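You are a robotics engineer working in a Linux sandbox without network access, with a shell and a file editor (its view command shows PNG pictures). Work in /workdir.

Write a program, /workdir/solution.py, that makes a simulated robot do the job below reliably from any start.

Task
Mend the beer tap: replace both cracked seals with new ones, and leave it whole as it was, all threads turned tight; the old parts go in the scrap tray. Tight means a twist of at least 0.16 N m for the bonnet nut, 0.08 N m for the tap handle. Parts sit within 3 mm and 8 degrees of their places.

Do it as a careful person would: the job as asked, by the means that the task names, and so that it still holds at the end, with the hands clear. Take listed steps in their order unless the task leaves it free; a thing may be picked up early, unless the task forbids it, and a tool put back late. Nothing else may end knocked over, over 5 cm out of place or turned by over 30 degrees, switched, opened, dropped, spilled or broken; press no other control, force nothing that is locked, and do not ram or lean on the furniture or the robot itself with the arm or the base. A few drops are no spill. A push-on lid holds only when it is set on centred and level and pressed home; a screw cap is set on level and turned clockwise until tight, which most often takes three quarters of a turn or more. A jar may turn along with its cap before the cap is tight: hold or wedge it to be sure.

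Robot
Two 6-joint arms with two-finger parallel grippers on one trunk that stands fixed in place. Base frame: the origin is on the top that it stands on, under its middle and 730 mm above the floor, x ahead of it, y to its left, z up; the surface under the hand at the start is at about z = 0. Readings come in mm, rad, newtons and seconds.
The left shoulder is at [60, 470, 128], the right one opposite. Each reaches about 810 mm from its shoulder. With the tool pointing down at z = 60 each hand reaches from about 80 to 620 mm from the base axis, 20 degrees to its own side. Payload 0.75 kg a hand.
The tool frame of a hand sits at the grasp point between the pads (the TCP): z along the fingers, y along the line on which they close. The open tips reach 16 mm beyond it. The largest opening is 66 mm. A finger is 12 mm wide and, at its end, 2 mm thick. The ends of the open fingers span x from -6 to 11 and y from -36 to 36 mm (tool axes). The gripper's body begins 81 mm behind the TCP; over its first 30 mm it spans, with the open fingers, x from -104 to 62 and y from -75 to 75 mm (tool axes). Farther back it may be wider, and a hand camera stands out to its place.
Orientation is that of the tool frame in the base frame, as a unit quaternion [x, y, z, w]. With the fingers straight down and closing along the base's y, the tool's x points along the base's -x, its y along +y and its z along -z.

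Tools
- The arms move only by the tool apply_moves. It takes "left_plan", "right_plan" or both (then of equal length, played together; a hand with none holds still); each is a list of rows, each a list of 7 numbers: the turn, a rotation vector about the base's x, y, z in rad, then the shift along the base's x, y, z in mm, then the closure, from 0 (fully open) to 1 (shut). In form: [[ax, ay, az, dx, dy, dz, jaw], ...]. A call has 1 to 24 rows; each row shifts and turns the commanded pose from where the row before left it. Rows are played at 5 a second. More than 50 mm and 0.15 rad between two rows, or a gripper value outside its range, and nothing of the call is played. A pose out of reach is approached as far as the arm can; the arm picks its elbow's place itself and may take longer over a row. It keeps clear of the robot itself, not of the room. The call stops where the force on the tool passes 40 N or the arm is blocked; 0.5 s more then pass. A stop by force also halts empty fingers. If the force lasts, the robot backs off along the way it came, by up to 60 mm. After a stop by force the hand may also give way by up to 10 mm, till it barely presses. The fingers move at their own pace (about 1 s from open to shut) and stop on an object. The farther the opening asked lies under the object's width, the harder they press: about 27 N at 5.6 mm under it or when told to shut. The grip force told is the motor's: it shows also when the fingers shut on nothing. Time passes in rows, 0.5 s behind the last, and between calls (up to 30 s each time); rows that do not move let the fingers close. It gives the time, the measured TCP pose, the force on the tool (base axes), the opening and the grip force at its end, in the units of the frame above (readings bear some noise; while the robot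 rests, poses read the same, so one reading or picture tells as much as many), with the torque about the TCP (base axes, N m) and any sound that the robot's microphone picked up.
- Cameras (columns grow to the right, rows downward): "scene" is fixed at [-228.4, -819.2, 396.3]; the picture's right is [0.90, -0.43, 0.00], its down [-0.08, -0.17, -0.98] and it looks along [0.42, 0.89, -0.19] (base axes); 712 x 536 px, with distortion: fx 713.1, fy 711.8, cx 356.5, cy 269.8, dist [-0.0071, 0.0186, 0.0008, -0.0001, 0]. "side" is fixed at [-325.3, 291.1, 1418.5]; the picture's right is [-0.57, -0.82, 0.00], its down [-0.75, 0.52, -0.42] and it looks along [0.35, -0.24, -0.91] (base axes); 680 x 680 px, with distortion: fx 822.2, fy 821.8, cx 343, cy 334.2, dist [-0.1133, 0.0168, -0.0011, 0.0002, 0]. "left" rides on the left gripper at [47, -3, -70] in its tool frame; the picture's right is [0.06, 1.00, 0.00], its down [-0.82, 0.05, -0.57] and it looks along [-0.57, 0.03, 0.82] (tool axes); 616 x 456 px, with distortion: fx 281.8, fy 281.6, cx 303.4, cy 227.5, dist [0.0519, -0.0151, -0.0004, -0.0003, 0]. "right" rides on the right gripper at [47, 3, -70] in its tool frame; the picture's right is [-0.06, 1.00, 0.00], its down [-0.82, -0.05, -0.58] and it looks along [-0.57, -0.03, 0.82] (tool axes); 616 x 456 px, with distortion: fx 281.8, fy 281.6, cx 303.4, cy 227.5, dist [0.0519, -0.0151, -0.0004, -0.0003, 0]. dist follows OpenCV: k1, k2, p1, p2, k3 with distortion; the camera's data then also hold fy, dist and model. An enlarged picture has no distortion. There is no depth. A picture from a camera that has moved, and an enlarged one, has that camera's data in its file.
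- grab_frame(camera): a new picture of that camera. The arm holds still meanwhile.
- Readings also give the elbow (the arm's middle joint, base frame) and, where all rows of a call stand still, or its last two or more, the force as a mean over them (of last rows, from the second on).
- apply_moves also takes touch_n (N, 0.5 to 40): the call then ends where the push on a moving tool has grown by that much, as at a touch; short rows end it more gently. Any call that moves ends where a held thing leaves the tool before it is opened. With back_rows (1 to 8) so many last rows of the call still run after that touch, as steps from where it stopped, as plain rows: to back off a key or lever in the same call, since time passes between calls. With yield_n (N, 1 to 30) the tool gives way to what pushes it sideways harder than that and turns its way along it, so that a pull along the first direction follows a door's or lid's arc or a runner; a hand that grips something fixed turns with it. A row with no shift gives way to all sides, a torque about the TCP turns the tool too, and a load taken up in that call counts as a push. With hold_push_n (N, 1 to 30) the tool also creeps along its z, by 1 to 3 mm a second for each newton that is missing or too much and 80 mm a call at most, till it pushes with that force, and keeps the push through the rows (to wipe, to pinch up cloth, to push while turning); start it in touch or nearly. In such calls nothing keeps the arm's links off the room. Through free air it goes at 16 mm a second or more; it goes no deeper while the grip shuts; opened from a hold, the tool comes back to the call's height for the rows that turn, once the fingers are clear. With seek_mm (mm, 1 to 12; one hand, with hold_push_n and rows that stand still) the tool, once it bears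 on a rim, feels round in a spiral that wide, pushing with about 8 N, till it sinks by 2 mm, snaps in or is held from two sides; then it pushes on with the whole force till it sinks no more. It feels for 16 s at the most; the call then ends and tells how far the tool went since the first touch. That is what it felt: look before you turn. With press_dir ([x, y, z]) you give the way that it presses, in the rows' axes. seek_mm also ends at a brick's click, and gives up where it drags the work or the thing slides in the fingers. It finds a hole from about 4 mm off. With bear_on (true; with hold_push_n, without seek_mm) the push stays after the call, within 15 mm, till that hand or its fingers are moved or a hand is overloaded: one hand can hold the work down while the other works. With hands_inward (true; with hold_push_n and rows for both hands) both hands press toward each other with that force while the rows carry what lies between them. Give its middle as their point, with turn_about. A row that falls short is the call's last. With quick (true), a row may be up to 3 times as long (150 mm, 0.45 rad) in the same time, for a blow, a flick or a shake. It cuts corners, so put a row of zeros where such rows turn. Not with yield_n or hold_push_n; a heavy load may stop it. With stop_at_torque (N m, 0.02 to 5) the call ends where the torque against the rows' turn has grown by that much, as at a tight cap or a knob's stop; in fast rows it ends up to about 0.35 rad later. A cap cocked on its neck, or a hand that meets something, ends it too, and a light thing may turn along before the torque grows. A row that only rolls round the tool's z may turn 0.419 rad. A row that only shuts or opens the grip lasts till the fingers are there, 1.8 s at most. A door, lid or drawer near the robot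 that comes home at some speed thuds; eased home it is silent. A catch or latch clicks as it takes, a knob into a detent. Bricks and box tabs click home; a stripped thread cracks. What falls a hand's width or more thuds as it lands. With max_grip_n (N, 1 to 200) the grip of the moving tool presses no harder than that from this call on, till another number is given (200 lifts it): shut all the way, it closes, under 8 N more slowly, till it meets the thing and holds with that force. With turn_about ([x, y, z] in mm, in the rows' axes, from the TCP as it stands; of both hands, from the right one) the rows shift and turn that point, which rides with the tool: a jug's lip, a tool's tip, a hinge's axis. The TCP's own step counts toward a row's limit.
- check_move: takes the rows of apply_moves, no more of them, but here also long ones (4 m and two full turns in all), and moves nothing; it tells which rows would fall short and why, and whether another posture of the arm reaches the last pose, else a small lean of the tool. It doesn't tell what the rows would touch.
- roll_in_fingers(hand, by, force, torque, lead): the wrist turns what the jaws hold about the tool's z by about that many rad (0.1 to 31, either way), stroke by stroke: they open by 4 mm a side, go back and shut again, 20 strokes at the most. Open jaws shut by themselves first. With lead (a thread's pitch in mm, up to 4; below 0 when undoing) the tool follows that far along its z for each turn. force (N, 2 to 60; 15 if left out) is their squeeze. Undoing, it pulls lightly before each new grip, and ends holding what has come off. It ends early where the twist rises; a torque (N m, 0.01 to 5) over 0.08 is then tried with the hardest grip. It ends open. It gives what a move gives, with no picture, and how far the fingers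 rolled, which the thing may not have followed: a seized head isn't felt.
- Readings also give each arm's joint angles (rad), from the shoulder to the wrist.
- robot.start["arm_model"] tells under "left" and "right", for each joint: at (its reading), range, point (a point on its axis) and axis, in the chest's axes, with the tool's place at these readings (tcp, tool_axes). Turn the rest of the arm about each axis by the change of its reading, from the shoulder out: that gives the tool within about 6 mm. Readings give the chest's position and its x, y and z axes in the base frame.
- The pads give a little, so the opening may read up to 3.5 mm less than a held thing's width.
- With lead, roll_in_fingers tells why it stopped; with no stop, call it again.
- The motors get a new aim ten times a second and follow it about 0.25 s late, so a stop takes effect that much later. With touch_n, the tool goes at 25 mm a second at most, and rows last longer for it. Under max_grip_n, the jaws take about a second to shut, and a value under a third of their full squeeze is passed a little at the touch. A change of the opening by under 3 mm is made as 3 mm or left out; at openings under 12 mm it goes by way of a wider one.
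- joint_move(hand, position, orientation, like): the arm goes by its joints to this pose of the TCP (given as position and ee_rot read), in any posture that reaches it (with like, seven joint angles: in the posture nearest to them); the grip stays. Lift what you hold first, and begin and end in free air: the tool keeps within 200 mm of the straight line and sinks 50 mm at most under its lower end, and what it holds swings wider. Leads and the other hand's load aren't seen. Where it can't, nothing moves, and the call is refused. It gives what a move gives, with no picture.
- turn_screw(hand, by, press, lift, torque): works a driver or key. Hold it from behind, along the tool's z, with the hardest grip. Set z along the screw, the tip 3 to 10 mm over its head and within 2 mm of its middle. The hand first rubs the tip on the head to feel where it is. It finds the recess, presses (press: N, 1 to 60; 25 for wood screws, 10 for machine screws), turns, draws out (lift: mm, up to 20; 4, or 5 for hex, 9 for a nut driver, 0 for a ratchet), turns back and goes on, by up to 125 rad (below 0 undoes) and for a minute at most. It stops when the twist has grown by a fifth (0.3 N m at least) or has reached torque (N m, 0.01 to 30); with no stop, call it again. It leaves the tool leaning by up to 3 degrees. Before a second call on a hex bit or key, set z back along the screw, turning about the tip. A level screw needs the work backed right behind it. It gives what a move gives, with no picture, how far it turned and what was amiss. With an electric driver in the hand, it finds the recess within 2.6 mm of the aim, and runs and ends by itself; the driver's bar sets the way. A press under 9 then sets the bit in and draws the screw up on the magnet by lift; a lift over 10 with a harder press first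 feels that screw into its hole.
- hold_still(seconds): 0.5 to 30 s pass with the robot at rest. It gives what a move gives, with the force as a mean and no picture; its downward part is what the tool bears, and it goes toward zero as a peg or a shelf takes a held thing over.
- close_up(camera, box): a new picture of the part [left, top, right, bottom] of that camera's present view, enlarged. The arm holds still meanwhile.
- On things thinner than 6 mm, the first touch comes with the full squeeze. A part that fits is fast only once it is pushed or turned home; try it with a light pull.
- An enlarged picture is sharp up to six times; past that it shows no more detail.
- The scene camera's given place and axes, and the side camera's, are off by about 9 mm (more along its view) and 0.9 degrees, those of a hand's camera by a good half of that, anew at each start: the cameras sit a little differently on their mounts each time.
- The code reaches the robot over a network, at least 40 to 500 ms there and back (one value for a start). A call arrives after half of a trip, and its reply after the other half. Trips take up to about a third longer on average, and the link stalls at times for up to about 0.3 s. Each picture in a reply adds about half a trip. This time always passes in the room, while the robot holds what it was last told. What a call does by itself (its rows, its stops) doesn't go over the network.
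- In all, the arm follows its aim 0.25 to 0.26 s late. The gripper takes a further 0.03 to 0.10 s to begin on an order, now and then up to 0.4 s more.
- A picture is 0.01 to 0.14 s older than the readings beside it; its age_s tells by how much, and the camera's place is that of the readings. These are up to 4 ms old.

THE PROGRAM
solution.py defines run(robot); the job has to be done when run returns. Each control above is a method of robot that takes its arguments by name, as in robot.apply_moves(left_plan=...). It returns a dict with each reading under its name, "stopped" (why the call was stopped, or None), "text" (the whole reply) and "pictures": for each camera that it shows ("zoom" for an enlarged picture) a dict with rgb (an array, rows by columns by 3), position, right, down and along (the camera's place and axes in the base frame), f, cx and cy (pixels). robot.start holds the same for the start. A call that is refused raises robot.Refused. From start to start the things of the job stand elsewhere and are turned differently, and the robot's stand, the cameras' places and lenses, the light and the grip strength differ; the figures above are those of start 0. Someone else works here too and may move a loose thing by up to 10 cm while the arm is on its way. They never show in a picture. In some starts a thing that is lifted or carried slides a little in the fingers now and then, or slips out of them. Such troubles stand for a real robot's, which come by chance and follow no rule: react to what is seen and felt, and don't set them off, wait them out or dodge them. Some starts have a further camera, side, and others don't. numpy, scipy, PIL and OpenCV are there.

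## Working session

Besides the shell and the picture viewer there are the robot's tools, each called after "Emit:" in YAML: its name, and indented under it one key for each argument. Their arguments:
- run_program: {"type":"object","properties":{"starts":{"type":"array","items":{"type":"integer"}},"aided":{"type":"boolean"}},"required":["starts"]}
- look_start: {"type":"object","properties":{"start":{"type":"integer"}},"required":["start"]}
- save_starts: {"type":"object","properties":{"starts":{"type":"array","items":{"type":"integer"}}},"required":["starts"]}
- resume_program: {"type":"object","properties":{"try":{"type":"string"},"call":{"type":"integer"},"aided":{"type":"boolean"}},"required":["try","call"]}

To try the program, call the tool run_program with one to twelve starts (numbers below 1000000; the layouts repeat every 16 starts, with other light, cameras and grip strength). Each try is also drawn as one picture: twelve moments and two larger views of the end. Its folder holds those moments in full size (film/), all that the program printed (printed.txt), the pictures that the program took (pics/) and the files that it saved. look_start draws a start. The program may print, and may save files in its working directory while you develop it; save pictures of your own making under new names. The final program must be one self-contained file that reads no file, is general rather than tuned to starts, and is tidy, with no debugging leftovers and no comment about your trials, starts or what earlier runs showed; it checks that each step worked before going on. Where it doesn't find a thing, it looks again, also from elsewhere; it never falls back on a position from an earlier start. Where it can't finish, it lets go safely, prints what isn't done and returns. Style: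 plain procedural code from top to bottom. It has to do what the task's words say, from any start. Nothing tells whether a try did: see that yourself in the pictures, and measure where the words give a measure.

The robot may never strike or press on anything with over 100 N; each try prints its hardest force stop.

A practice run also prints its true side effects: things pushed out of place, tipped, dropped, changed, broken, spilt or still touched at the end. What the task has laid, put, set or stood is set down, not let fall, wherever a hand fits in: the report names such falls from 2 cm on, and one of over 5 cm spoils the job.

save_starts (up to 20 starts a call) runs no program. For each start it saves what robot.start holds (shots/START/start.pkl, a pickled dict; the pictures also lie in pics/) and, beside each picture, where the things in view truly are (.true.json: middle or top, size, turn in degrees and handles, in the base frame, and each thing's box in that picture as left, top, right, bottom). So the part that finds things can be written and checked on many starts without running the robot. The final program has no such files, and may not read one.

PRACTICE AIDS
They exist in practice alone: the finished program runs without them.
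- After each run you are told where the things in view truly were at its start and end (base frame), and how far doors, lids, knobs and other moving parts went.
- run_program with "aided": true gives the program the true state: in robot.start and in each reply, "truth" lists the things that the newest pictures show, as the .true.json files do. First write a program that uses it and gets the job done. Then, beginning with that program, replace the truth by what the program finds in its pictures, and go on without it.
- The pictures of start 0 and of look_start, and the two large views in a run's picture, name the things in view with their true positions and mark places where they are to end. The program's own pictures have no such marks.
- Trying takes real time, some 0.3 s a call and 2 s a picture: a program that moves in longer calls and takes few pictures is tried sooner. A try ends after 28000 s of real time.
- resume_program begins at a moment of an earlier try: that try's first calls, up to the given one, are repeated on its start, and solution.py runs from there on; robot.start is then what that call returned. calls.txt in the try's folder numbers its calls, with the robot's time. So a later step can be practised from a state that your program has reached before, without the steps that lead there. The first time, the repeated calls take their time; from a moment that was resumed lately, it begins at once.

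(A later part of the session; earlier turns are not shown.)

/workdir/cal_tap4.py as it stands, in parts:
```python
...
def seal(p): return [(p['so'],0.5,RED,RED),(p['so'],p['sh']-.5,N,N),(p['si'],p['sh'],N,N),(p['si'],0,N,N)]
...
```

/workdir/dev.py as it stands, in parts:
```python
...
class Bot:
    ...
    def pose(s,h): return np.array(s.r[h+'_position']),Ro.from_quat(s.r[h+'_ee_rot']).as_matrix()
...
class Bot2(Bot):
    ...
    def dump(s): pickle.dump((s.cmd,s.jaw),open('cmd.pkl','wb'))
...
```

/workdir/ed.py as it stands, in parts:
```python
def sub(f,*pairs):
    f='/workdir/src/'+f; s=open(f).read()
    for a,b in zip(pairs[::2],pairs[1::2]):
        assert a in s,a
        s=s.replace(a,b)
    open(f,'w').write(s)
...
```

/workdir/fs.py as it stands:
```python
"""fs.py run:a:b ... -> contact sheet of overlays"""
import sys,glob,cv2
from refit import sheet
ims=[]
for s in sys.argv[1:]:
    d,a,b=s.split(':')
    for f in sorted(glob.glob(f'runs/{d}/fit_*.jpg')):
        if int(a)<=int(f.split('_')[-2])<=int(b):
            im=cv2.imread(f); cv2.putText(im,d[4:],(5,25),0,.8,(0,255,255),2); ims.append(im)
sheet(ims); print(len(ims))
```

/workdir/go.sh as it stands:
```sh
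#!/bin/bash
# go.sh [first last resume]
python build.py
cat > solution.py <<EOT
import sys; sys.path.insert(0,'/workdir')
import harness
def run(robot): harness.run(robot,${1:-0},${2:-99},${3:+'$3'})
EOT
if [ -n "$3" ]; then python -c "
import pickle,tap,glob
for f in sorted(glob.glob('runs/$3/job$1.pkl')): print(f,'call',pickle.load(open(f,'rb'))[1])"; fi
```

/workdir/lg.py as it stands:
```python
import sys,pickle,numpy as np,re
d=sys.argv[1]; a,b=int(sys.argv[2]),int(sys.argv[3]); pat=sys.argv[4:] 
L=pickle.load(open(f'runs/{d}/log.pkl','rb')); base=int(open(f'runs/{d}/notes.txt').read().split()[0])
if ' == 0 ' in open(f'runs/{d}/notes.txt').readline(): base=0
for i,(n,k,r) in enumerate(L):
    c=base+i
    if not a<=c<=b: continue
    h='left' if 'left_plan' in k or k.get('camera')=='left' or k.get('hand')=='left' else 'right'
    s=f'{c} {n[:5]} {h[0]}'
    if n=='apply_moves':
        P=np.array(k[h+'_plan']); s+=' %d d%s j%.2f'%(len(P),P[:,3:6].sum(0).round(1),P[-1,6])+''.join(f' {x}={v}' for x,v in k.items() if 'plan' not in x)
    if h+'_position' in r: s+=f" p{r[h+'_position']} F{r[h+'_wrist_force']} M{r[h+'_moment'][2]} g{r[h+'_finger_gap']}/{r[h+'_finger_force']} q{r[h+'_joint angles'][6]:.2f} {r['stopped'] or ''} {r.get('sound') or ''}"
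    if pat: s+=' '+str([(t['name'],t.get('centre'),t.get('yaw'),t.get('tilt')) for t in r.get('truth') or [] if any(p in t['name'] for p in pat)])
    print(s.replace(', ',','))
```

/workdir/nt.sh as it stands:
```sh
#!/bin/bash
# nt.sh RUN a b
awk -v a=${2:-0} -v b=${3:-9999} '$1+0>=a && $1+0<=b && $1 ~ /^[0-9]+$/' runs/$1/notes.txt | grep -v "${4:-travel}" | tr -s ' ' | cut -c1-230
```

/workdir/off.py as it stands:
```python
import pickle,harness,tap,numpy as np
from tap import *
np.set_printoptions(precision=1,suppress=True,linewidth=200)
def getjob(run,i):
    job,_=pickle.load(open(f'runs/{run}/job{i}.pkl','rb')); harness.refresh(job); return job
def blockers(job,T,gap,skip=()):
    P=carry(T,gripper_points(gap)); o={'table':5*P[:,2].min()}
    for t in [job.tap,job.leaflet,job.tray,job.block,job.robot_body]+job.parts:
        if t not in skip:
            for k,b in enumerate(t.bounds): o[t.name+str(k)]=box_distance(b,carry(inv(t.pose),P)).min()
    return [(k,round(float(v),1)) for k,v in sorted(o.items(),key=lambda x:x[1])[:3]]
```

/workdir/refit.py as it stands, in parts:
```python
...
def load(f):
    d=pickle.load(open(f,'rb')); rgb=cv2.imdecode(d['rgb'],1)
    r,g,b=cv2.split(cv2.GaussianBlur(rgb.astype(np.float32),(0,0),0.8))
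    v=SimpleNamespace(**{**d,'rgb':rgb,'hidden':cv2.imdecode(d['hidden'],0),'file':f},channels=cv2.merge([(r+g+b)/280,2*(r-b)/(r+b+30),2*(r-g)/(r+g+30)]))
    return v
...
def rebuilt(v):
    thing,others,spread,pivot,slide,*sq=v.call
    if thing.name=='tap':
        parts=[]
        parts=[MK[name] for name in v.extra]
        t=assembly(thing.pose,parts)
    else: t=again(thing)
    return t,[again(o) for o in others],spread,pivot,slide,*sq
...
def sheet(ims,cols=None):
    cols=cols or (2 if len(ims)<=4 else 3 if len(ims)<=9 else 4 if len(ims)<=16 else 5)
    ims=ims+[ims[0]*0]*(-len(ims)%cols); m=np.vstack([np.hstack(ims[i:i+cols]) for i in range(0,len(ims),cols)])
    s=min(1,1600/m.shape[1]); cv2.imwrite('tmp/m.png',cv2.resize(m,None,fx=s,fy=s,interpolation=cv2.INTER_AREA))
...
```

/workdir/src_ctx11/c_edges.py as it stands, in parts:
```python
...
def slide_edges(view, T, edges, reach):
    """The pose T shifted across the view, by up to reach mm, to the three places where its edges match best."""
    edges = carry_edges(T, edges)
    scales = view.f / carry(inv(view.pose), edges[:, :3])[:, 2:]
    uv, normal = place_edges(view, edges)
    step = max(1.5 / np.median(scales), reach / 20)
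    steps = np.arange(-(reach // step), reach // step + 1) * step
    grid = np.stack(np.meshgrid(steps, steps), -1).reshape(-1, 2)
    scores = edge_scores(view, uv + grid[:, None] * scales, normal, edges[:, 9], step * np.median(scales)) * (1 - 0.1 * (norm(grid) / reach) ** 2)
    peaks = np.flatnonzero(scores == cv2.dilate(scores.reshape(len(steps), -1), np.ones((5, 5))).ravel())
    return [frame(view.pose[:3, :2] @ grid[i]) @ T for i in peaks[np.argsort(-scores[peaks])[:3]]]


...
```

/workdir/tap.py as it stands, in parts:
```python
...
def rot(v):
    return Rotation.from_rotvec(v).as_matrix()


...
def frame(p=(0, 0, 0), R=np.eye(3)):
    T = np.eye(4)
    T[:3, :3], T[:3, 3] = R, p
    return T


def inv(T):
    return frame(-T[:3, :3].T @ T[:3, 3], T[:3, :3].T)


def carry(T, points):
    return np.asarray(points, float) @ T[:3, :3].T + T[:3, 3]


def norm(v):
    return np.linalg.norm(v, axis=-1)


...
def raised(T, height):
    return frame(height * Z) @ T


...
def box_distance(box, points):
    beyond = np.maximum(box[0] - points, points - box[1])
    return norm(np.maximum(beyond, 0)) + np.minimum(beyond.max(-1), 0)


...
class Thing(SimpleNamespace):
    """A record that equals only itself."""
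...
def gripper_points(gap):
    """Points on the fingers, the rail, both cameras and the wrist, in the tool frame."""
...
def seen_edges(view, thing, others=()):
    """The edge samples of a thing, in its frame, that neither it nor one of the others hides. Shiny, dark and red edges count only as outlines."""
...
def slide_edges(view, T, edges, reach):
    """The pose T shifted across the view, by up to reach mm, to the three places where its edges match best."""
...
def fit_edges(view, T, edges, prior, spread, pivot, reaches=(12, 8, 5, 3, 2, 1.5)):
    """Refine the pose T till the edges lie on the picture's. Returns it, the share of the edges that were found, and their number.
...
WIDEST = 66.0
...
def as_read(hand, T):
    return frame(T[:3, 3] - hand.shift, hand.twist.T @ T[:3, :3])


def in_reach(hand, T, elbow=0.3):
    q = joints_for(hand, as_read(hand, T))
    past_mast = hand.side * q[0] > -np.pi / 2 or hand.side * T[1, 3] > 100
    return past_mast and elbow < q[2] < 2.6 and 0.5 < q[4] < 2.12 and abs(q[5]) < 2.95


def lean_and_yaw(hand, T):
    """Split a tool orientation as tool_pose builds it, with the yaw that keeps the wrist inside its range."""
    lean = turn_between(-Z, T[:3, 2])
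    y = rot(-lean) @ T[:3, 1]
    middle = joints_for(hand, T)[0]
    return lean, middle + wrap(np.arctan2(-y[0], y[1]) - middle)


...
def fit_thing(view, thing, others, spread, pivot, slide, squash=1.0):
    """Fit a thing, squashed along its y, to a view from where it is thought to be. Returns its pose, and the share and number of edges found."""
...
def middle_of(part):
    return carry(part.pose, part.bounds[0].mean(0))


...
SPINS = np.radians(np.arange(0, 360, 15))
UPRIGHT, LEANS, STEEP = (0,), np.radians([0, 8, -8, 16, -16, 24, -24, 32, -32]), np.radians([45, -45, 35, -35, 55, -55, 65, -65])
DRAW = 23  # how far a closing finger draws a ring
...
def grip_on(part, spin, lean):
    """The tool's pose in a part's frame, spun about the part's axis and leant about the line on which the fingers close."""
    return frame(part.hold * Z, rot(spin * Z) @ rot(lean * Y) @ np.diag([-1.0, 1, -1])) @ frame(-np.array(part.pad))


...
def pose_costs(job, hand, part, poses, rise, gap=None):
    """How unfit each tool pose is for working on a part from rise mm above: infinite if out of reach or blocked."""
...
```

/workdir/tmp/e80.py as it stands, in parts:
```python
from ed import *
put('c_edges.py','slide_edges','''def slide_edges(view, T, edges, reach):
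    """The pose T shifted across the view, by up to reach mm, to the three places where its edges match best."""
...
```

```bash
cd /workdir && cat > tmp/o2.py <<'EOF'
from off import *
job=getjob('087_start131',9); seal=job.new[1]; seal.pose=frame([84.3,18.6,0]); hand=job.hands[0]
for hold in (4.5,6.5):
  for lean in np.radians([24,-24,32,-32,40,-40,48,-48,56,-56]):
    res=[]
    for spin in SPINS:
        T=raised(seal.pose@grip_on(seal,spin,lean),hold-4.5)
        if not(in_reach(hand,T) and in_reach(hand,raised(T,45))): continue
        b=min((blockers(job,raised(T,h),41,[seal]) for h in (0,15,45)),key=lambda b:b[0][1])
        res.append((b[0][1],hold,round(np.degrees(lean)),np.degrees(np.r_[lean_and_yaw(hand,T)]),b))
    for r in sorted(res,key=lambda r:-r[0])[:1]: print(*r)
print('nudges')
ring=seal
spins, level, aside, drawn = SPINS, frame(middle_of(ring) - Z), WIDEST / 2 + 1, DRAW
ways = [(level @ grip_on(ring, spin, lean), side * Y) for spin, lean, side in product(spins, LEANS, (-1, 1))]
costs = sum(pose_costs(job, hand, ring, [T @ frame(far * way) for T, way in ways], 45, WIDEST) for far in (aside, aside + drawn)) / 2
for i in np.argsort(costs)[:16]:
    T=ways[i][0]@frame(aside*ways[i][1])
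    d=min(box_distance(b,carry(as_read(hand,raised(T,h)),gripper_points(66))).min() for b in job.robot_body.bounds for h in (0,45))
    print(round(costs[i],1),T[:3,3],np.degrees(np.r_[lean_and_yaw(hand,T)]),round(d,1),blockers(job,T,66,[seal]))
EOF
./py tmp/o2.py
```

```text
-6.0 4.5 24 [ 0. 24. -0. -0.] [('tap3', -6.0), ('tap4', -4.7), ('lever0', -2.5)]
-3.8 4.5 -24 [ -23.2    6.2    0.  -105. ] [('tap2', -3.8), ('robot0', 1.4), ('robot1', 1.7)]
-5.1 4.5 32 [-27.7  16.    0.   60. ] [('lever0', -5.1), ('tap2', -5.0), ('tap4', 1.9)]
-5.6 4.5 -32 [  16.    27.7   -0.  -210. ] [('tap2', -5.6), ('tap3', -4.6), ('lower new seal0', -0.6)]
-8.5 4.5 40 [-34.6  20.    0.   60. ] [('tap2', -8.5), ('lever0', -3.2), ('lower new seal0', -1.9)]
-5.1 4.5 -40 [ -34.6   20.     0.  -120. ] [('tap2', -5.1), ('lever0', -1.1), ('lower new seal0', 1.9)]
-31.6 4.5 48 [ 0. 48. -0.  0.] [('table', -31.6), ('tap3', -3.1), ('tap1', 1.2)]
-8.4 4.5 -48 [ -41.6   24.     0.  -120. ] [('tap2', -8.4), ('lower new seal0', -2.4), ('lever0', -1.5)]
-138.0 4.5 56 [ 0. 56. -0. -0.] [('table', -138.0), ('tap3', -6.0), ('tap4', 3.4)]
-26.3 4.5 -56 [  14.5   54.1   -0.  -195. ] [('table', -26.3), ('tap3', -16.3), ('tap4', -1.2)]
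-4.8 6.5 24 [ 0. 24. -0. -0.] [('tap3', -4.8), ('tap4', -4.7), ('lever0', -2.5)]
-3.8 6.5 -24 [ -23.2    6.2    0.  -105. ] [('tap2', -3.8), ('robot1', 1.7), ('robot0', 1.8)]
-5.1 6.5 32 [-27.7  16.    0.   60. ] [('lever0', -5.1), ('tap2', -5.0), ('tap4', 1.9)]
-5.6 6.5 -32 [  16.    27.7   -0.  -210. ] [('tap2', -5.6), ('tap3', -4.1), ('lower new seal0', -0.2)]
-8.3 6.5 40 [-34.6  20.    0.   60. ] [('tap2', -8.3), ('lever0', -3.2), ('lower new seal0', 0.1)]
-5.1 6.5 -40 [ -34.6   20.     0.  -120. ] [('tap2', -5.1), ('lever0', -1.1), ('lower new seal0', 3.9)]
-21.6 6.5 48 [ 0. 48. -0.  0.] [('table', -21.6), ('tap3', -3.1), ('tap1', 2.5)]
-8.4 6.5 -48 [ -41.6   24.     0.  -120. ] [('tap2', -8.4), ('lower new seal0', -1.8), ('lever0', -1.5)]
-128.0 6.5 56 [ 0. 56. -0. -0.] [('table', -128.0), ('tap3', -6.0), ('tap4', 3.4)]
-16.3 6.5 -56 [ -14.5   54.1    0.  -165. ] [('table', -16.3), ('tap3', -11.7), ('tap2', -6.6)]
nudges
6.5 [81.4 52.6 23.8] [   0.   -0.    0. -180.] 0.2 [('tap2', 5.4), ('robot2', 5.6), ('robot1', 5.8)]
9.5 [85.1 52.6 24.1] [ 0. -8.  0.  0.] 1.9 [('robot2', 2.6), ('robot1', 4.6), ('tap2', 8.0)]
11.0 [67.6 50.  20. ] [-22.6  22.6   0.   45. ] 15.3 [('tap2', 2.7), ('robot1', 11.2), ('tap4', 12.8)]
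11.3 [60.1 44.6 20. ] [-27.7  16.    0.   60. ] 2.6 [('robot0', 2.9), ('robot1', 7.7), ('tap2', 7.7)]
13.2 [59.2 43.2 21.3] [-20.8  12.    0.   60. ] 2.5 [('robot0', 2.7), ('robot1', 4.6), ('tap2', 7.6)]
inf [64.3 -9.1 23.7] [-12.  -20.8   0.  -30. ] -23.6 [('robot1', -26.7), ('robot2', -20.0), ('robot0', -13.2)]
inf [98.3 49.8 23.7] [-12.  -20.8   0.  -30. ] -23.8 [('robot1', -22.4), ('robot2', -10.0), ('robot0', -4.0)]
inf [ 76.3 -16.   20. ] [ 16.   27.7  -0.  -30. ] 3.3 [('tap3', -8.8), ('tap4', -7.1), ('tap2', -7.0)]
inf [110.3  42.8  20. ] [ 16.   27.7  -0.  -30. ] 37.3 [('tap3', -9.7), ('tap2', 0.7), ('tap4', 1.4)]
inf [62.5 -8.1 23.1] [-16.  -27.7   0.  -30. ] -29.7 [('robot1', -26.8), ('robot2', -20.4), ('robot0', -16.6)]
inf [96.5 50.8 23.1] [-16.  -27.7   0.  -30. ] -18.4 [('robot1', -17.6), ('robot2', -8.9), ('robot0', -8.0)]
inf [ 78.3 -15.   23.8] [  0.  -0.   0. -15.] -12.1 [('robot1', -16.2), ('robot2', -9.4), ('tap2', 1.9)]
inf [95.9 50.7 23.8] [  0.  -0.   0. -15.] 11.2 [('lever0', -2.0), ('tap2', 1.4), ('robot1', 7.8)]
inf [ 68.  -11.2  24.1] [ -4.   -6.9   0.  -30. ] -19.1 [('robot1', -21.0), ('robot2', -12.8), ('robot0', -7.2)]
inf [102.   47.7  24.1] [ -4.   -6.9   0.  -30. ] -7.1 [('robot1', -11.0), ('lever0', -2.1), ('robot2', 6.2)]
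inf [ 73.3 -14.3  22.4] [  8.   13.9  -0.  -30. ] 1.2 [('tap2', -5.1), ('robot0', -1.0), ('robot1', -0.4)]
```

```bash
cd /workdir && cat > tmp/o3.py <<'EOF'
from off import *
import time
job=getjob('087_start131',9); seal=job.new[1]; hand=job.hands[0]
for p in ([84.3,18.6,0],[92,14,0],[82,15,0]):
  seal.pose=frame(p); ring=seal; print(p); t=time.time()
  spins, level, aside, drawn = np.radians(np.arange(0,360,5)), frame(middle_of(ring) - Z), WIDEST / 2 + 1, DRAW
  ways = [(level @ grip_on(ring, spin, lean), side * Y) for spin, lean, side in product(spins, LEANS, (-1, 1))]
  costs = sum(pose_costs(job, hand, ring, [T @ frame(far * way) for T, way in ways], 45, WIDEST) for far in (aside, aside + drawn)) / 2
  for i in np.argsort(costs)[:14]:
    if costs[i]==np.inf: break
    T=ways[i][0]@frame(aside*ways[i][1])
    d=min(box_distance(b,carry(as_read(hand,raised(T,h)),gripper_points(66))).min() for b in job.robot_body.bounds for h in (0,45))
    print(round(costs[i],1),T[:3,3],np.degrees(np.r_[lean_and_yaw(hand,T)]),round(d,1),blockers(job,T,66,[seal]))
  print(time.time()-t)
EOF
./py tmp/o3.py; python lg.py 087_start131 449 466 | cut -c1-150
```

```text
[84.3, 18.6, 0]
6.5 [87.3 52.6 23.8] [   0.   -0.    0. -190.] 8.5 [('robot1', 5.3), ('tap2', 5.5), ('tap4', 10.5)]
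6.5 [84.4 52.7 23.8] [   0.   -0.    0. -185.] 7.6 [('tap2', 5.4), ('robot1', 5.8), ('robot0', 12.7)]
6.5 [81.4 52.6 23.8] [   0.   -0.    0. -180.] 0.2 [('tap2', 5.4), ('robot2', 5.6), ('robot1', 5.8)]
7.9 [62.4 46.6 20. ] [-26.2  18.4   0.   55. ] 7.8 [('tap2', 7.7), ('robot1', 8.0), ('robot0', 8.1)]
8.7 [64.9 48.4 20. ] [-24.5  20.6   0.   50. ] 12.7 [('tap2', 5.2), ('robot1', 8.9), ('robot0', 12.9)]
9.5 [85.1 52.6 24.1] [ 0. -8.  0.  0.] 1.9 [('robot2', 2.6), ('robot1', 4.6), ('tap2', 8.0)]
9.8 [61.5 45.3 21.3] [-19.7  13.8   0.   55. ] 6.5 [('robot1', 4.6), ('tap2', 5.7), ('robot0', 7.9)]
11.0 [63.9 47.2 21.3] [-18.4  15.4   0.   50. ] 6.6 [('tap2', 3.4), ('robot1', 4.6), ('robot0', 12.8)]
11.0 [67.6 50.  20. ] [-22.6  22.6   0.   45. ] 15.3 [('tap2', 2.7), ('robot1', 11.2), ('tap4', 12.8)]
11.3 [60.1 44.6 20. ] [-27.7  16.    0.   60. ] 2.6 [('robot0', 2.9), ('robot1', 7.7), ('tap2', 7.7)]
13.2 [59.2 43.2 21.3] [-20.8  12.    0.   60. ] 2.5 [('robot0', 2.7), ('robot1', 4.6), ('tap2', 7.6)]
2.415958881378174
[92, 14, 0]
2.415696859359741
[82, 15, 0]
5.7 [82.1 49.1 23.8] [   0.   -0.    0. -185.] 4.0 [('robot1', 5.8), ('tap2', 6.7), ('robot2', 9.4)]
8.1 [85.  49.  23.8] [   0.   -0.    0. -190.] 6.2 [('robot1', 3.0), ('tap2', 6.8), ('robot0', 10.1)]
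9.5 [60.1 43.  20. ] [-26.2  18.4   0.   55. ] 4.2 [('robot0', 4.5), ('tap2', 5.6), ('robot1', 7.5)]
10.2 [62.6 44.8 20. ] [-24.5  20.6   0.   50. ] 9.1 [('tap2', 3.6), ('robot1', 7.8), ('robot0', 9.3)]
11.5 [59.2 41.7 21.3] [-19.7  13.8   0.   55. ] 4.1 [('tap2', 3.0), ('robot0', 4.3), ('robot1', 4.6)]
2.3646535873413086
449 apply l 2 d[0. 0. 0.] j0.00 max_grip_n=200 p[97.9,13.7,111.6] F[0.2,-3.9,2.1] M-0.03 g65.8/0.1 q0.92  
450 apply l 24 d[117.8  13.8  82.2] j0.00 p[214.9,24.2,188.4] F[7.3,-18.1,4.6] M-0.01 g65.8/0.1 q-1.94  
451 apply l 5 d[-127.8   22.1   -2.5] j0.00 p[87.3,46.5,187.8] F[0.4,-16.4,2.5] M-0.04 g65.8/0.0 q-1.68  
452 apply l 21 d[   0.     0.  -137.6] j0.00 p[87.7,48.4,62.2] F[0.4,-2.7,4.7] M0.0 g65.8/0.1 q-1.68  
453 hold_ r p[218.0,-355.0,210.5] F[-0.9,0.0,0.2] M0.0 g36.7/0.0 q0.64  
454 close l
455 apply l 2 d[0. 0. 0.] j0.00 max_grip_n=200 p[87.5,49.3,61.1] F[-1.0,-2.3,3.5] M-0.04 g65.8/0.0 q-1.68  
456 apply l 2 d[-1.  -0.4  0.5] j0.00 p[87.5,49.5,60.9] F[0.0,1.2,2.5] M-0.08 g65.8/0.1 q-1.68  
457 apply l 7 d[  0.    0.  -25.3] j0.00 p[85.2,47.9,38.3] F[-0.9,-1.8,5.0] M-0.02 g65.8/0.0 q-1.67  
458 hold_ r p[218.0,-355.0,210.5] F[-0.1,0.4,-0.2] M-0.01 g36.7/0.1 q0.64  
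459 close l
460 apply l 9 d[-0.3 -0.3 -0.8] j0.00 p[85.5,47.6,37.6] F[0.0,-0.4,6.1] M-0.14 g65.8/0.1 q-1.67  
461 apply l 9 d[-0.4 -0.  -0.4] j0.00 p[85.6,47.6,37.8] F[0.3,0.6,5.4] M-0.28 g65.8/0.0 q-1.68  
462 apply l 9 d[-0.5 -0.  -0.5] j0.00 p[84.4,48.5,38.0] F[0.2,-1.1,6.4] M-0.24 g65.8/0.1 q-1.66  
463 apply l 9 d[ 0.1 -0.5 -0.6] j0.00 p[85.2,48.3,39.1] F[-0.1,-0.7,5.7] M-0.32 g65.8/0.0 q-1.66  
464 apply l 9 d[-0.3 -0.4 -1.4] j0.00 p[85.1,48.4,39.0] F[0.2,-0.5,5.0] M-0.34 g65.8/0.1 q-1.66  
465 apply l 8 d[-2.1 -1.3 -9.2] j0.00 p[85.1,48.5,38.8] F[0.6,0.2,5.8] M-0.38 g65.8/0.1 q-1.66  
466 apply l 8 d[ -2.4  -1.8 -10.1] j0.00 p[85.1,48.6,38.7] F[0.3,0.4,3.9] M-0.34 g65.8/0.1 q-1.66  
```

```bash
cd /workdir && cat > tmp/o4.py <<'EOF'
import dev,cv2,numpy as np,glob,re
from refit import sheet
L=dev.load('runs/087_start131')
ims=[]
for i,(n,k,r) in enumerate(L[:60]):
    if n=='close_up' and k['box'][2]-k['box'][0]>600:
        im=r['pictures']['zoom']['rgb'].copy(); cv2.putText(im,str(i)+k['camera'],(5,30),0,1,(255,255,0),2); ims.append(im[...,::-1])
sheet([ims[i] for i in (1,2,6,7)])
for f in sorted(glob.glob('runs/08[37]_start*/notes.txt')):
    s=[l for l in open(f) if 'SURVEY' in l]
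    if s:
        v=np.array(re.search(r'\[(.*?)\]',s[0])[1].split(),float); print(f[5:17],(v-np.round(v/25)*25)[:2].round(1),s[0].split(']')[1].split()[0],end=' | ')
EOF
./py tmp/o4.py
```

```text
083_start112 [1.  2.1] -1.02 | 083_start113 [-0.4  3.8] -1.83 | 083_start115 [ 2.2 12. ] -1.25 | 083_start116 [ 6.5 -0.5] 1.46 | 083_start117 [2.8 5.1] -0.00 | 083_start121 [-1.1  5.9] 0.60 | 083_start122 [1.7 0.6] 0.35 | 083_start123 [-11.6   1.6] 0.40 | 083_start125 [-1.2 -0.8] -0.57 | 083_start127 [-3.1 -2. ] -1.56 | 083_start85/ [3.6 4.8] 0.03 | 083_start99/ [ 3.6 11.3] -1.56 | 087_start128 [1.3 2.1] -1.00 | 087_start129 [-0.7  4. ] -1.83 | 087_start130 [-0.4  2.4] 0.10 | 087_start131 [3.7 9.9] -1.53 | 087_start133 [1.3 5.3] -0.51 | 087_start136 [-0.3 -3.3] 2.48 | 087_start137 [-3.2  4. ] 0.07 | 087_start140 [-0.5  0.2] 1.24 | 087_start142 [3.1 0.3] -0.41 | 087_start143 [-1.  -0.9] -1.52 | 087_start145 [-0.7  3.7] -1.83 | 087_start147 [ 3.5 11.4] -1.70 | 
```

View /workdir/tmp/m.png

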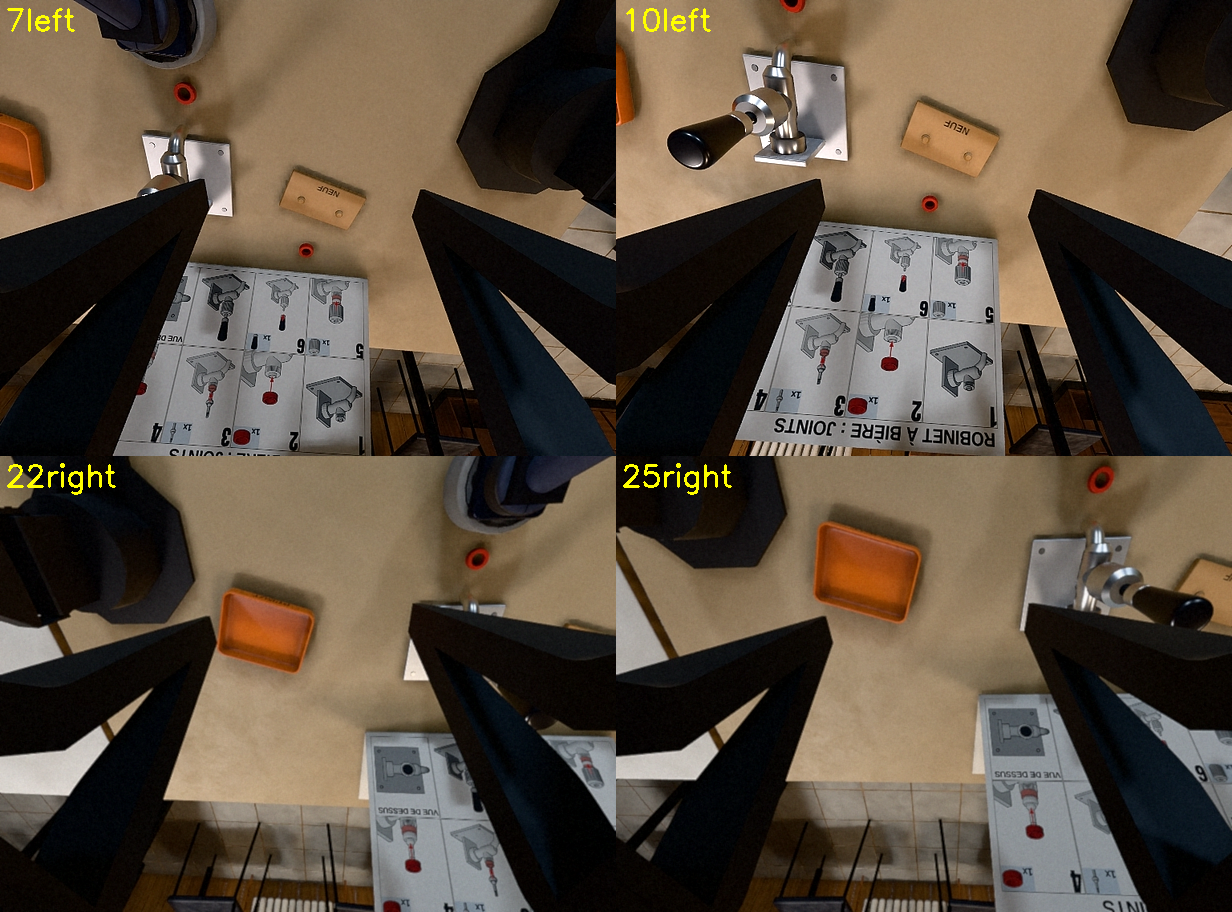

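```bash
cd /workdir && ./nt.sh 087_start131 0 60 'zzz' | cut -c1-150 | tail -42; python fs.py 087_start131:33:52 087_start131:446:459
```

```text
5 camera 1.00 [0.5 2.0 -6.3]
7 travel left [140.0 170.0 335.0] via [333.9 335.0] merit 0.00
10 travel left [230.0 170.0 335.0] via [334.5 335.0] merit 0.00
13 travel left [320.0 170.0 335.0] via [335.0 335.0] merit 0.00
16 travel left [230.0 360.0 200.0] via [337.6 200.0] merit 0.00
17 travel right [50.0 -170.0 335.0] via [339.0 335.0] merit 0.00
20 camera 1.00 [4.4 2.0 3.6]
22 travel right [140.0 -170.0 335.0] via [333.8 335.0] merit 0.00
25 travel right [230.0 -170.0 335.0] via [336.0 335.0] merit 0.00
28 travel right [320.0 -170.0 335.0] via [335.8 335.0] merit 0.00
31 tap left 0.96 164 [-1.8 0.7 -0.1] [0.3 0.7 -0.0]
31 tap left 0.94 552 [1.7 -0.6 0.1] [-0.3 -0.7 0.0]
31 tap left 0.89 259 [1.1 -1.0 0.5] [0.1 -0.6 0.1]
31 tap left 0.00 0 [0.0 -0.0 -0.0] [0.0 0.0 0.0]
31 tap left 0.00 0 [0.0 -0.0 -0.0] [0.0 0.0 0.0]
31 tap right 0.84 31 [0.8 -2.5 -0.1] [-1.2 -0.4 -0.6]
31 tap right 0.83 30 [0.7 -2.8 0.1] [-1.3 -0.6 -0.3]
31 tap right 0.91 312 [0.6 -0.4 0.0] [-0.9 -0.4 0.1]
31 tap right 0.93 381 [-0.3 0.7 0.1] [0.8 0.4 -0.0]
31 tap right 1.00 66 [0.2 -0.4 1.2] [0.5 -0.0 0.0]
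31 spot [323.9 187.8 8.0]
32 travel right [230.0 -360.0 200.0] via [341.1 200.0] merit 0.00
33 travel left [323.9 187.8 64.5] via [193.1 64.5] merit 0.00
36 loose lower new seal 0.85 [321.0 190.6 -0.1] 1 8
36 spot [85.9 17.4 8.0]
37 travel left [84.8 38.0 60.9] via [224.2 224.2] merit -0.28
40 tap left 0.67 116 [-1.1 4.0 0.6] [-0.1 0.9 -0.1]
40 tap left 0.64 112 [-1.1 5.0 2.6] [-0.4 1.8 -0.4]
42 loose upper new seal 0.91 [92.1 14.0 -2.0] 2 9
42 SURVEY [178.7 9.9 0.0] -1.53 [array([321., 191.]), array([92., 14.])]
42 TRUTH [(w seal,317,185,5,43,0),( lever,175,0,109,-90,0),(w seal,81,6,5,-64,0),(et nut,175,0,103,-90,0),(handle,175,0,175,-90,0)]
42 == 1 unscrew the tap handle
42 TAKE right tap handle
43 grip 3.88 [0.0 -0.0 0.0 -1.5]
43 travel left [230.0 360.0 200.0] via [59.3 200.0] merit 0.00
44 travel right [178.7 9.9 240.0] via [258.4 258.4] merit 0.00
47 tap right 0.87 351 [8.6 -3.0 0.6] [-1.6 0.1 -0.7]
49 askew tap handle [55.0 35.0 39.7 41.5 0.0 0.0 38.3 30.6 36.9] [0.1 0.0 0.0] 0.33
54 settled 2 [-1.4 0.8 -0.6] lag [-1.6 -2.0 8.3] [1.8 -0.6 -0.2] elbow 0.77 [0.5 -0.3 0.0]
56 tap right 0.88 381 [-0.5 0.0 -0.7] [-0.0 0.1 -0.4]
58 part tap handle 0.80 [-0.3 -0.0 1.2] [0.1 -0.0 0.0]
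59 settled 0 [0.3 0.1 0.7] lag [-1.4 -2.0 8.7] [2.1 -0.7 -0.1] elbow 0.81 [0.5 -0.1 0.0]
10
```

View /workdir/tmp/m.png

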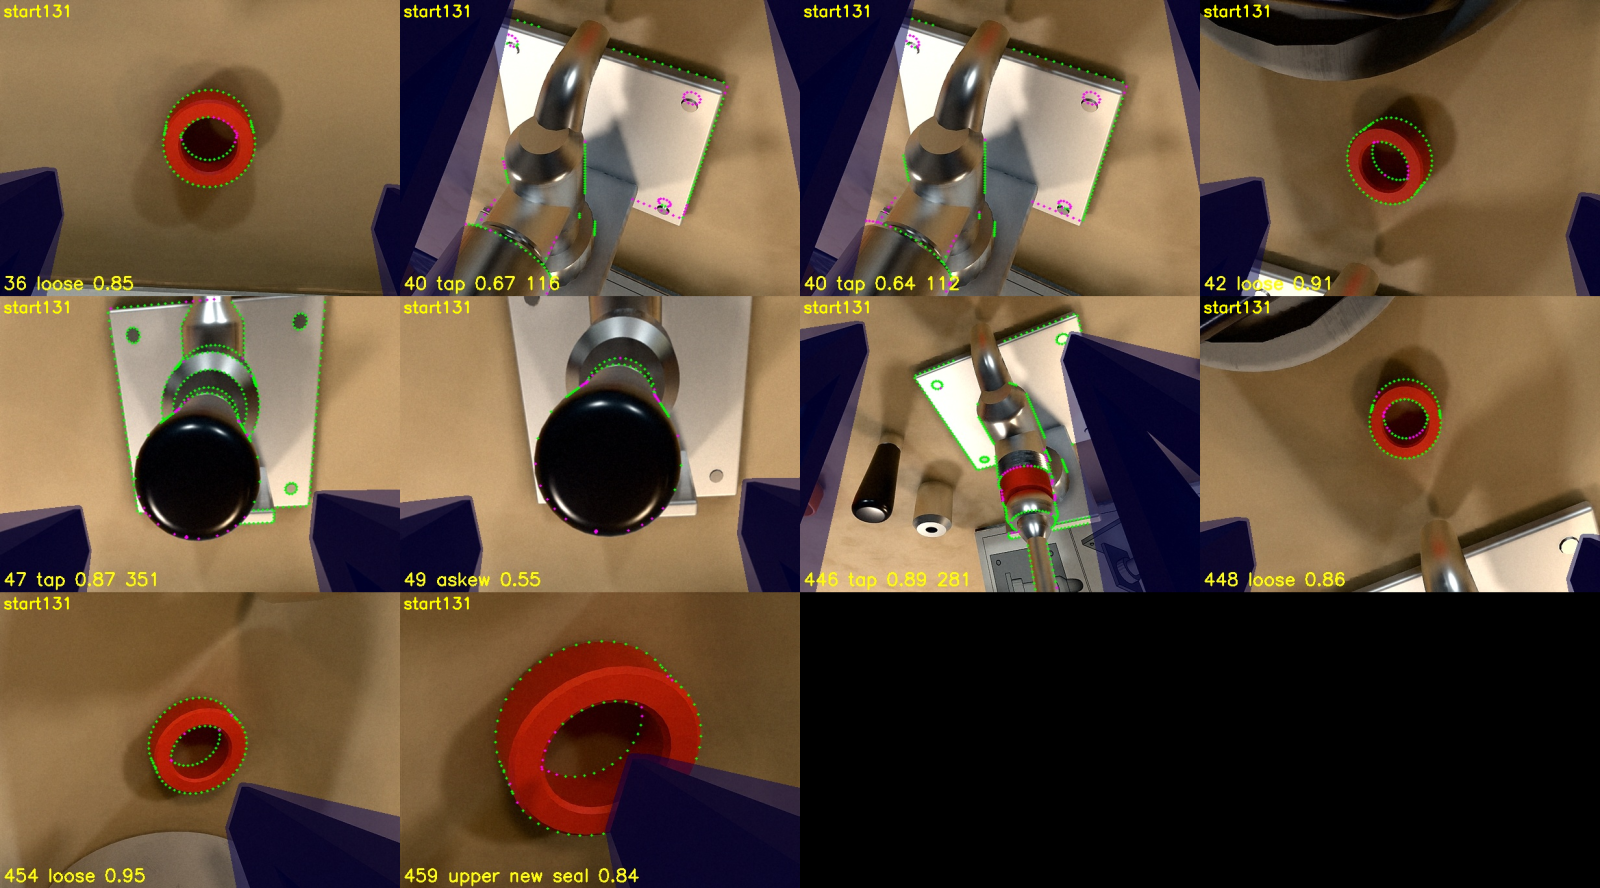

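```bash
cd /workdir && nproc && cat > tmp/tb.py <<'EOF'
from refit import *
import glob,time,sys
from multiprocessing import Pool
def job(f):
    d=pickle.load(open(f,'rb'))
    if d['name']!='tap' or not d.get('call'): return None
    share,n=float(d['label'].split()[1]),int(d['label'].split()[2])
    return f,share,n,d['call'][4]
if __name__=='__main__':
    F=sorted(glob.glob('runs/08[37]_start*/view_*.pkl')+glob.glob('runs/078_start*/view_*.pkl'))
    R=[r for r in Pool(4).map(job,F,50) if r]
    pickle.dump(R,open('tmp/tapviews.pkl','wb'))
    R=[r for r in R if int(r[0].split('_')[-2])>32 and r[3]==8]
    s=np.array([r[1] for r in R]); print(len(R),np.histogram(s,[0,.3,.5,.6,.65,.7,.75,.8,.85,.9,1.01])[0])
EOF
./py tmp/tb.py
```

```text
2
965 [  2   3   4   4   7  45 141 236 343 180]
```

```bash
cd /workdir && cat > tmp/tb2.py <<'EOF'
from refit import *
import glob,time,sys
from multiprocessing import Pool
def job(r):
    v=load(r[0]); thing,others,spread,pivot,slide,sq=rebuilt(v)
    T0,s0,n0=fit_thing(v,thing,others,spread,pivot,slide)
    edges=seen_edges(v,thing,others); rng=np.random.default_rng(0); best=(T0,s0,n0)
    if len(edges)<15: return r[0],s0,n0,s0,n0,np.zeros(3),None
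    for k in range(40):
        e=rng.normal(size=6)*np.array(spread)*1.3
        start=thing.pose@frame(pivot+e[3:]-rot(e[:3])@pivot,rot(e[:3]))
        start=slide_edges(v,start,edges,8)[0] if k%2 else start
        T=fit_edges(v,start,edges,thing.pose,np.array(spread)*2,pivot,(12,8,5,3,2,1.5))
        if T[1]>best[1]: best=T
    T,s,n=fit_edges(v,best[0],seen_edges(v,Thing(**{**vars(thing),'pose':best[0]}),others),thing.pose,spread,pivot,(3,2,1.5))
    return r[0],s0,n0,s,n,carry(inv(T),carry(thing.pose,pivot))-carry(inv(T0),carry(thing.pose,pivot)),T
if __name__=='__main__':
    R=pickle.load(open('tmp/tapviews.pkl','rb'))
    R=[r for r in R if int(r[0].split('_')[-2])>32 and r[3]==8 and r[1]<0.8]
    O=Pool(2).map(job,R,5); pickle.dump(O,open('tmp/tapbest.pkl','wb'))
    for f,s0,n0,s,n,d,T in sorted(O,key=lambda o:o[1]):
        if s0<0.7 or norm(d)>0.8: print(f[5:],round(s0,2),n0,'->',round(s,2),n,d.round(1))
    print(len(O))
EOF
time OMP_NUM_THREADS=1 ./py tmp/tb2.py
```

```text
multiprocessing.pool.RemoteTraceback: 
"""
Traceback (most recent call last):
  File "/workdir/tmp/tb2.py", line 12, in job
    start=slide_edges(v,start,edges,8)[0] if k%2 else start
          ~~~~~~~~~~~^^^^^^^^^^^^^^^^^
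  File "/workdir/tap.py", line 345, in slide_edges
    scores = edge_scores(view, uv + grid[:, None] * scales, normal, edges[:, 9], step * np.median(scales)) * (1 - 0.1 * (norm(grid) / reach) ** 2)
             ~~~~~~~~~~~^^^^^^^^^^^^^^^^^^^^^^^^^^^^^^^^^^^^^^^^^^^^^^^^^^^^^^^^^^^^^^^^^^^^^^^^^^^^^^^^^^
  File "/workdir/tap.py", line 332, in edge_scores
    soft = cv2.GaussianBlur(view.channels, (0, 0), 0.6 * width)
cv2.error: OpenCV(4.12.0) /io/opencv/modules/imgproc/src/smooth.dispatch.cpp:293: error: (-215:Assertion failed) ksize.width > 0 && ksize.width % 2 == 1 && ksize.height > 0 && ksize.height % 2 == 1 in function 'createGaussianKernels'

"""

The above exception was the direct cause of the following exception:

Traceback (most recent call last):
  File "/workdir/tmp/tb2.py", line 20, in <module>
    O=Pool(2).map(job,R,5); pickle.dump(O,open('tmp/tapbest.pkl','wb'))
cv2.error: OpenCV(4.12.0) /io/opencv/modules/imgproc/src/smooth.dispatch.cpp:293: error: (-215:Assertion failed) ksize.width > 0 && ksize.width % 2 == 1 && ksize.height > 0 && ksize.height % 2 == 1 in function 'createGaussianKernels'


real	4m23.804s
user	8m6.198s
sys	0m24.668s
```

```bash
cd /workdir && cat > tmp/e95.py <<'EOF'
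from ed import *
sub('c_edges.py', "scales = view.f / carry(inv(view.pose), edges[:, :3])[:, 2:]", "scales = view.f / np.maximum(carry(inv(view.pose), edges[:, :3])[:, 2:], 20)")
EOF
./py tmp/e95.py && ./go.sh && sed -i 's/range(40)/range(24)/' tmp/tb2.py && time OMP_NUM_THREADS=1 ./py tmp/tb2.py
```

```text
078_start84/view_0045_12.pkl 0.27 122 -> 0.98 428 [-2.6 -2.4  1.2]
087_start140/view_0383_63.pkl 0.27 33 -> 0.82 73 [-5.1  1.2 -2.4]
087_start136/view_0242_35.pkl 0.4 166 -> 0.78 326 [ 5.2 -0.1 -0.4]
087_start136/view_0431_72.pkl 0.42 90 -> 0.61 128 [ 1.   0.9 -0.4]
083_start99/view_0747_150.pkl 0.44 104 -> 0.87 209 [ 5.8 -0.2  0.2]
083_start122/view_0197_27.pkl 0.54 174 -> 0.6 201 [-0.9  2.7  0.4]
083_start122/view_0205_30.pkl 0.58 188 -> 0.71 228 [-0.4  3.3 -0.1]
083_start123/view_0036_10.pkl 0.58 53 -> 0.64 75 [-0.5 -0.9 -1.7]
087_start137/view_0465_79.pkl 0.6 145 -> 0.86 203 [ 1.7 -0.4  3.2]
087_start147/view_0549_88.pkl 0.62 155 -> 0.91 232 [-0.5 -0.2  4.6]
078_start90/view_0434_64.pkl 0.62 68 -> 0.75 77 [ 0.1  0.8 -1.7]
087_start133/view_0327_45.pkl 0.62 75 -> 0.63 76 [-0.1 -0.6  0.5]
083_start99/view_0685_141.pkl 0.66 179 -> 0.92 251 [-3.4 -0.1 -0.4]
087_start147/view_0040_10.pkl 0.66 114 -> 0.72 129 [-4.4  0.8  1.2]
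087_start131/view_0040_11.pkl 0.67 116 -> 0.85 153 [-4.9  1.1  2.7]
078_start81/view_0403_65.pkl 0.67 100 -> 0.81 122 [-0.3 -0.1  0. ]
087_start131/view_0276_44.pkl 0.67 244 -> 0.74 269 [-0.5 -0.   0.1]
083_start117/view_0309_45.pkl 0.69 88 -> 0.69 88 [ 0.6  0.2 -0.3]
078_start90/view_0201_26.pkl 0.69 224 -> 0.7 224 [ 0.  0. -0.]
083_start85/view_0375_55.pkl 0.7 165 -> 0.69 164 [-0. -0.  0.]
087_start128/view_0457_70.pkl 0.71 193 -> 0.75 218 [ 2.7 -0.5 -0.1]
087_start130/view_0625_87.pkl 0.71 336 -> 0.7 327 [-0.6  1.6 -0.2]
087_start136/view_0629_90.pkl 0.72 330 -> 0.73 334 [ 0.9 -1.3 -0.3]
078_start99/view_0040_11.pkl 0.72 133 -> 0.79 145 [-0.1  0.4  0.9]
083_start99/view_0040_11.pkl 0.72 131 -> 0.77 140 [-0.1  0.3  0.8]
078_start96/view_0249_35.pkl 0.73 257 -> 0.75 268 [-1.1 -0.2  0.6]
087_start137/view_0445_74.pkl 0.74 113 -> 0.72 111 [-0.1 -0.7  0.7]
087_start129/view_0241_37.pkl 0.74 250 -> 0.75 250 [-0.8 -0.1  0.1]
083_start116/view_0315_50.pkl 0.75 78 -> 0.77 84 [-0.5  8.1  2.6]
087_start136/view_0465_76.pkl 0.75 198 -> 0.76 199 [-0.1  1.2  0.2]
078_start99/view_0312_50.pkl 0.75 91 -> 0.89 106 [-3.  -0.5 -0.9]
083_start121/view_0236_34.pkl 0.76 298 -> 0.83 325 [-0.1 -1.1  0.4]
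083_start85/view_0312_45.pkl 0.77 82 -> 0.72 77 [ 5.7  1.7 -1.6]
078_start85/view_0304_45.pkl 0.77 86 -> 0.71 81 [ 5.4  1.5 -1.7]
083_start112/view_0458_75.pkl 0.78 213 -> 0.86 236 [ 0.4 -0.8 -0.1]
206
real	3m8.111s
user	5m50.836s
sys	0m15.131s
```

```bash
cd /workdir && cat > tmp/tb3.py <<'EOF'
from refit import *
import glob,time,sys
from multiprocessing import Pool
def job(o):
    v=load(o[0]); thing,others,spread,pivot,slide,sq=rebuilt(v); P=thing.pose; out=[]
    tcp=carry(P,pivot); C=v.pose[:3,:3]
    J=[np.eye(4)]+[frame(d*C[:,2]) for d in (-5,5,-10,10)]+[frame(tcp)@frame(R=rot(a*C[:,k]))@frame(-tcp) for k in (0,1,2) for a in (-0.025,0.025)]
    for j in J:
        t=Thing(**{**vars(thing),'pose':j@P})
        T,s,n=fit_thing(v,t,others,spread,pivot,slide)
        out.append((s,n,carry(inv(T),tcp)-carry(inv(o[6]),tcp) if o[6] is not None else np.zeros(3)))
    T,s,n=fit_thing(v,thing,others,3*np.array(spread),pivot,24); out.append((s,n,carry(inv(T),tcp)-carry(inv(o[6]),tcp) if o[6] is not None else np.zeros(3)))
    return o,out
if __name__=='__main__':
    O=[o for o in pickle.load(open('tmp/tapbest.pkl','rb')) if o[3]>o[1]+0.04]
    R=Pool(2).map(job,O,2)
    for o,out in sorted(R,key=lambda r:r[0][1]):
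        print(o[0][5:30],'%.2f'%o[3],' '.join('%2d%s'%(100*s,'*' if norm(d)<1 else ' ') for s,n,d in out))
EOF
time OMP_NUM_THREADS=1 ./py tmp/tb3.py
```

```text
078_start84/view_0045_12. 0.98 26  21  98* 22  97* 98* 21  21  32  33  27  98*
087_start140/view_0383_63 0.82 27  76  28  50  47  82  39* 25  76  61  25  82*
087_start136/view_0242_35 0.78 39  37  33  31  30  30  37  68  39  57  37  78*
087_start136/view_0431_72 0.61 41  79  43  84  47  59* 44  64  37  46  44  57 
083_start99/view_0747_150 0.87 43  43  42  37  38  44  44  79  44  68  37  87*
083_start122/view_0197_27 0.60 54  41  65* 37  34  55  56* 54  54  63* 50  66 
083_start122/view_0205_30 0.71 57  70* 48  38  41  53  70* 72* 58  70* 58  71*
083_start123/view_0036_10 0.64 58  43  51  15  41  26  58  41  60  68  40  70*
087_start137/view_0465_79 0.86 60  70  86* 48  86* 86* 54  86* 57  86* 86* 78 
087_start147/view_0549_88 0.91 61  61  90* 53  86* 83  57  81  84  83  83  67 
078_start90/view_0434_64. 0.75 61  62  52  62  59  70  72  67  72  52  69  75 
083_start99/view_0685_141 0.92 65  45  91* 44  79  70  35  38  50  44  66  90*
087_start147/view_0040_10 0.72 65  46  73  41  88  89  51  59  57  59  48  67 
087_start131/view_0040_11 0.85 66  52  84* 58  86* 83* 54  61  69  63  73  73 
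078_start81/view_0403_65. 0.81 67* 68  74  43  66  57* 78* 65* 60  78* 65* 78*
087_start131/view_0276_44 0.74 67* 66* 74* 35  51  68  70* 66  74* 67  74* 67 
078_start99/view_0040_11. 0.79 72* 65  87  52  94  91  54  64  67  62  58  70 
083_start99/view_0040_11. 0.77 72* 60  85  44  91  90  54  62  63  62  55  71 
078_start85/view_0275_41. 0.82 75* 75* 76* 41  78  81* 76* 74* 76* 75* 75* 75*
078_start99/view_0312_50. 0.89 75  60  89* 43  91* 74  84* 60  75  74  87* 75 
083_start121/view_0236_34 0.83 76  76  81* 76  78* 75  77* 76  83* 76  83* 75 
087_start147/view_2073_24 0.85 76* 70  81* 67  67  80  83  77  81  78* 66  67 
083_start117/view_0279_41 0.85 77* 76* 77* 40  86* 84* 75* 75* 77* 77* 77* 76*
087_start137/view_0245_39 0.85 77* 76* 78* 29  57  85* 77  82* 78* 76* 79* 86*
083_start112/view_0458_75 0.86 77* 87* 76  52  62  82  72  86* 76  75* 77  78 
real	1m5.222s
user	2m4.797s
sys	0m2.126s
```

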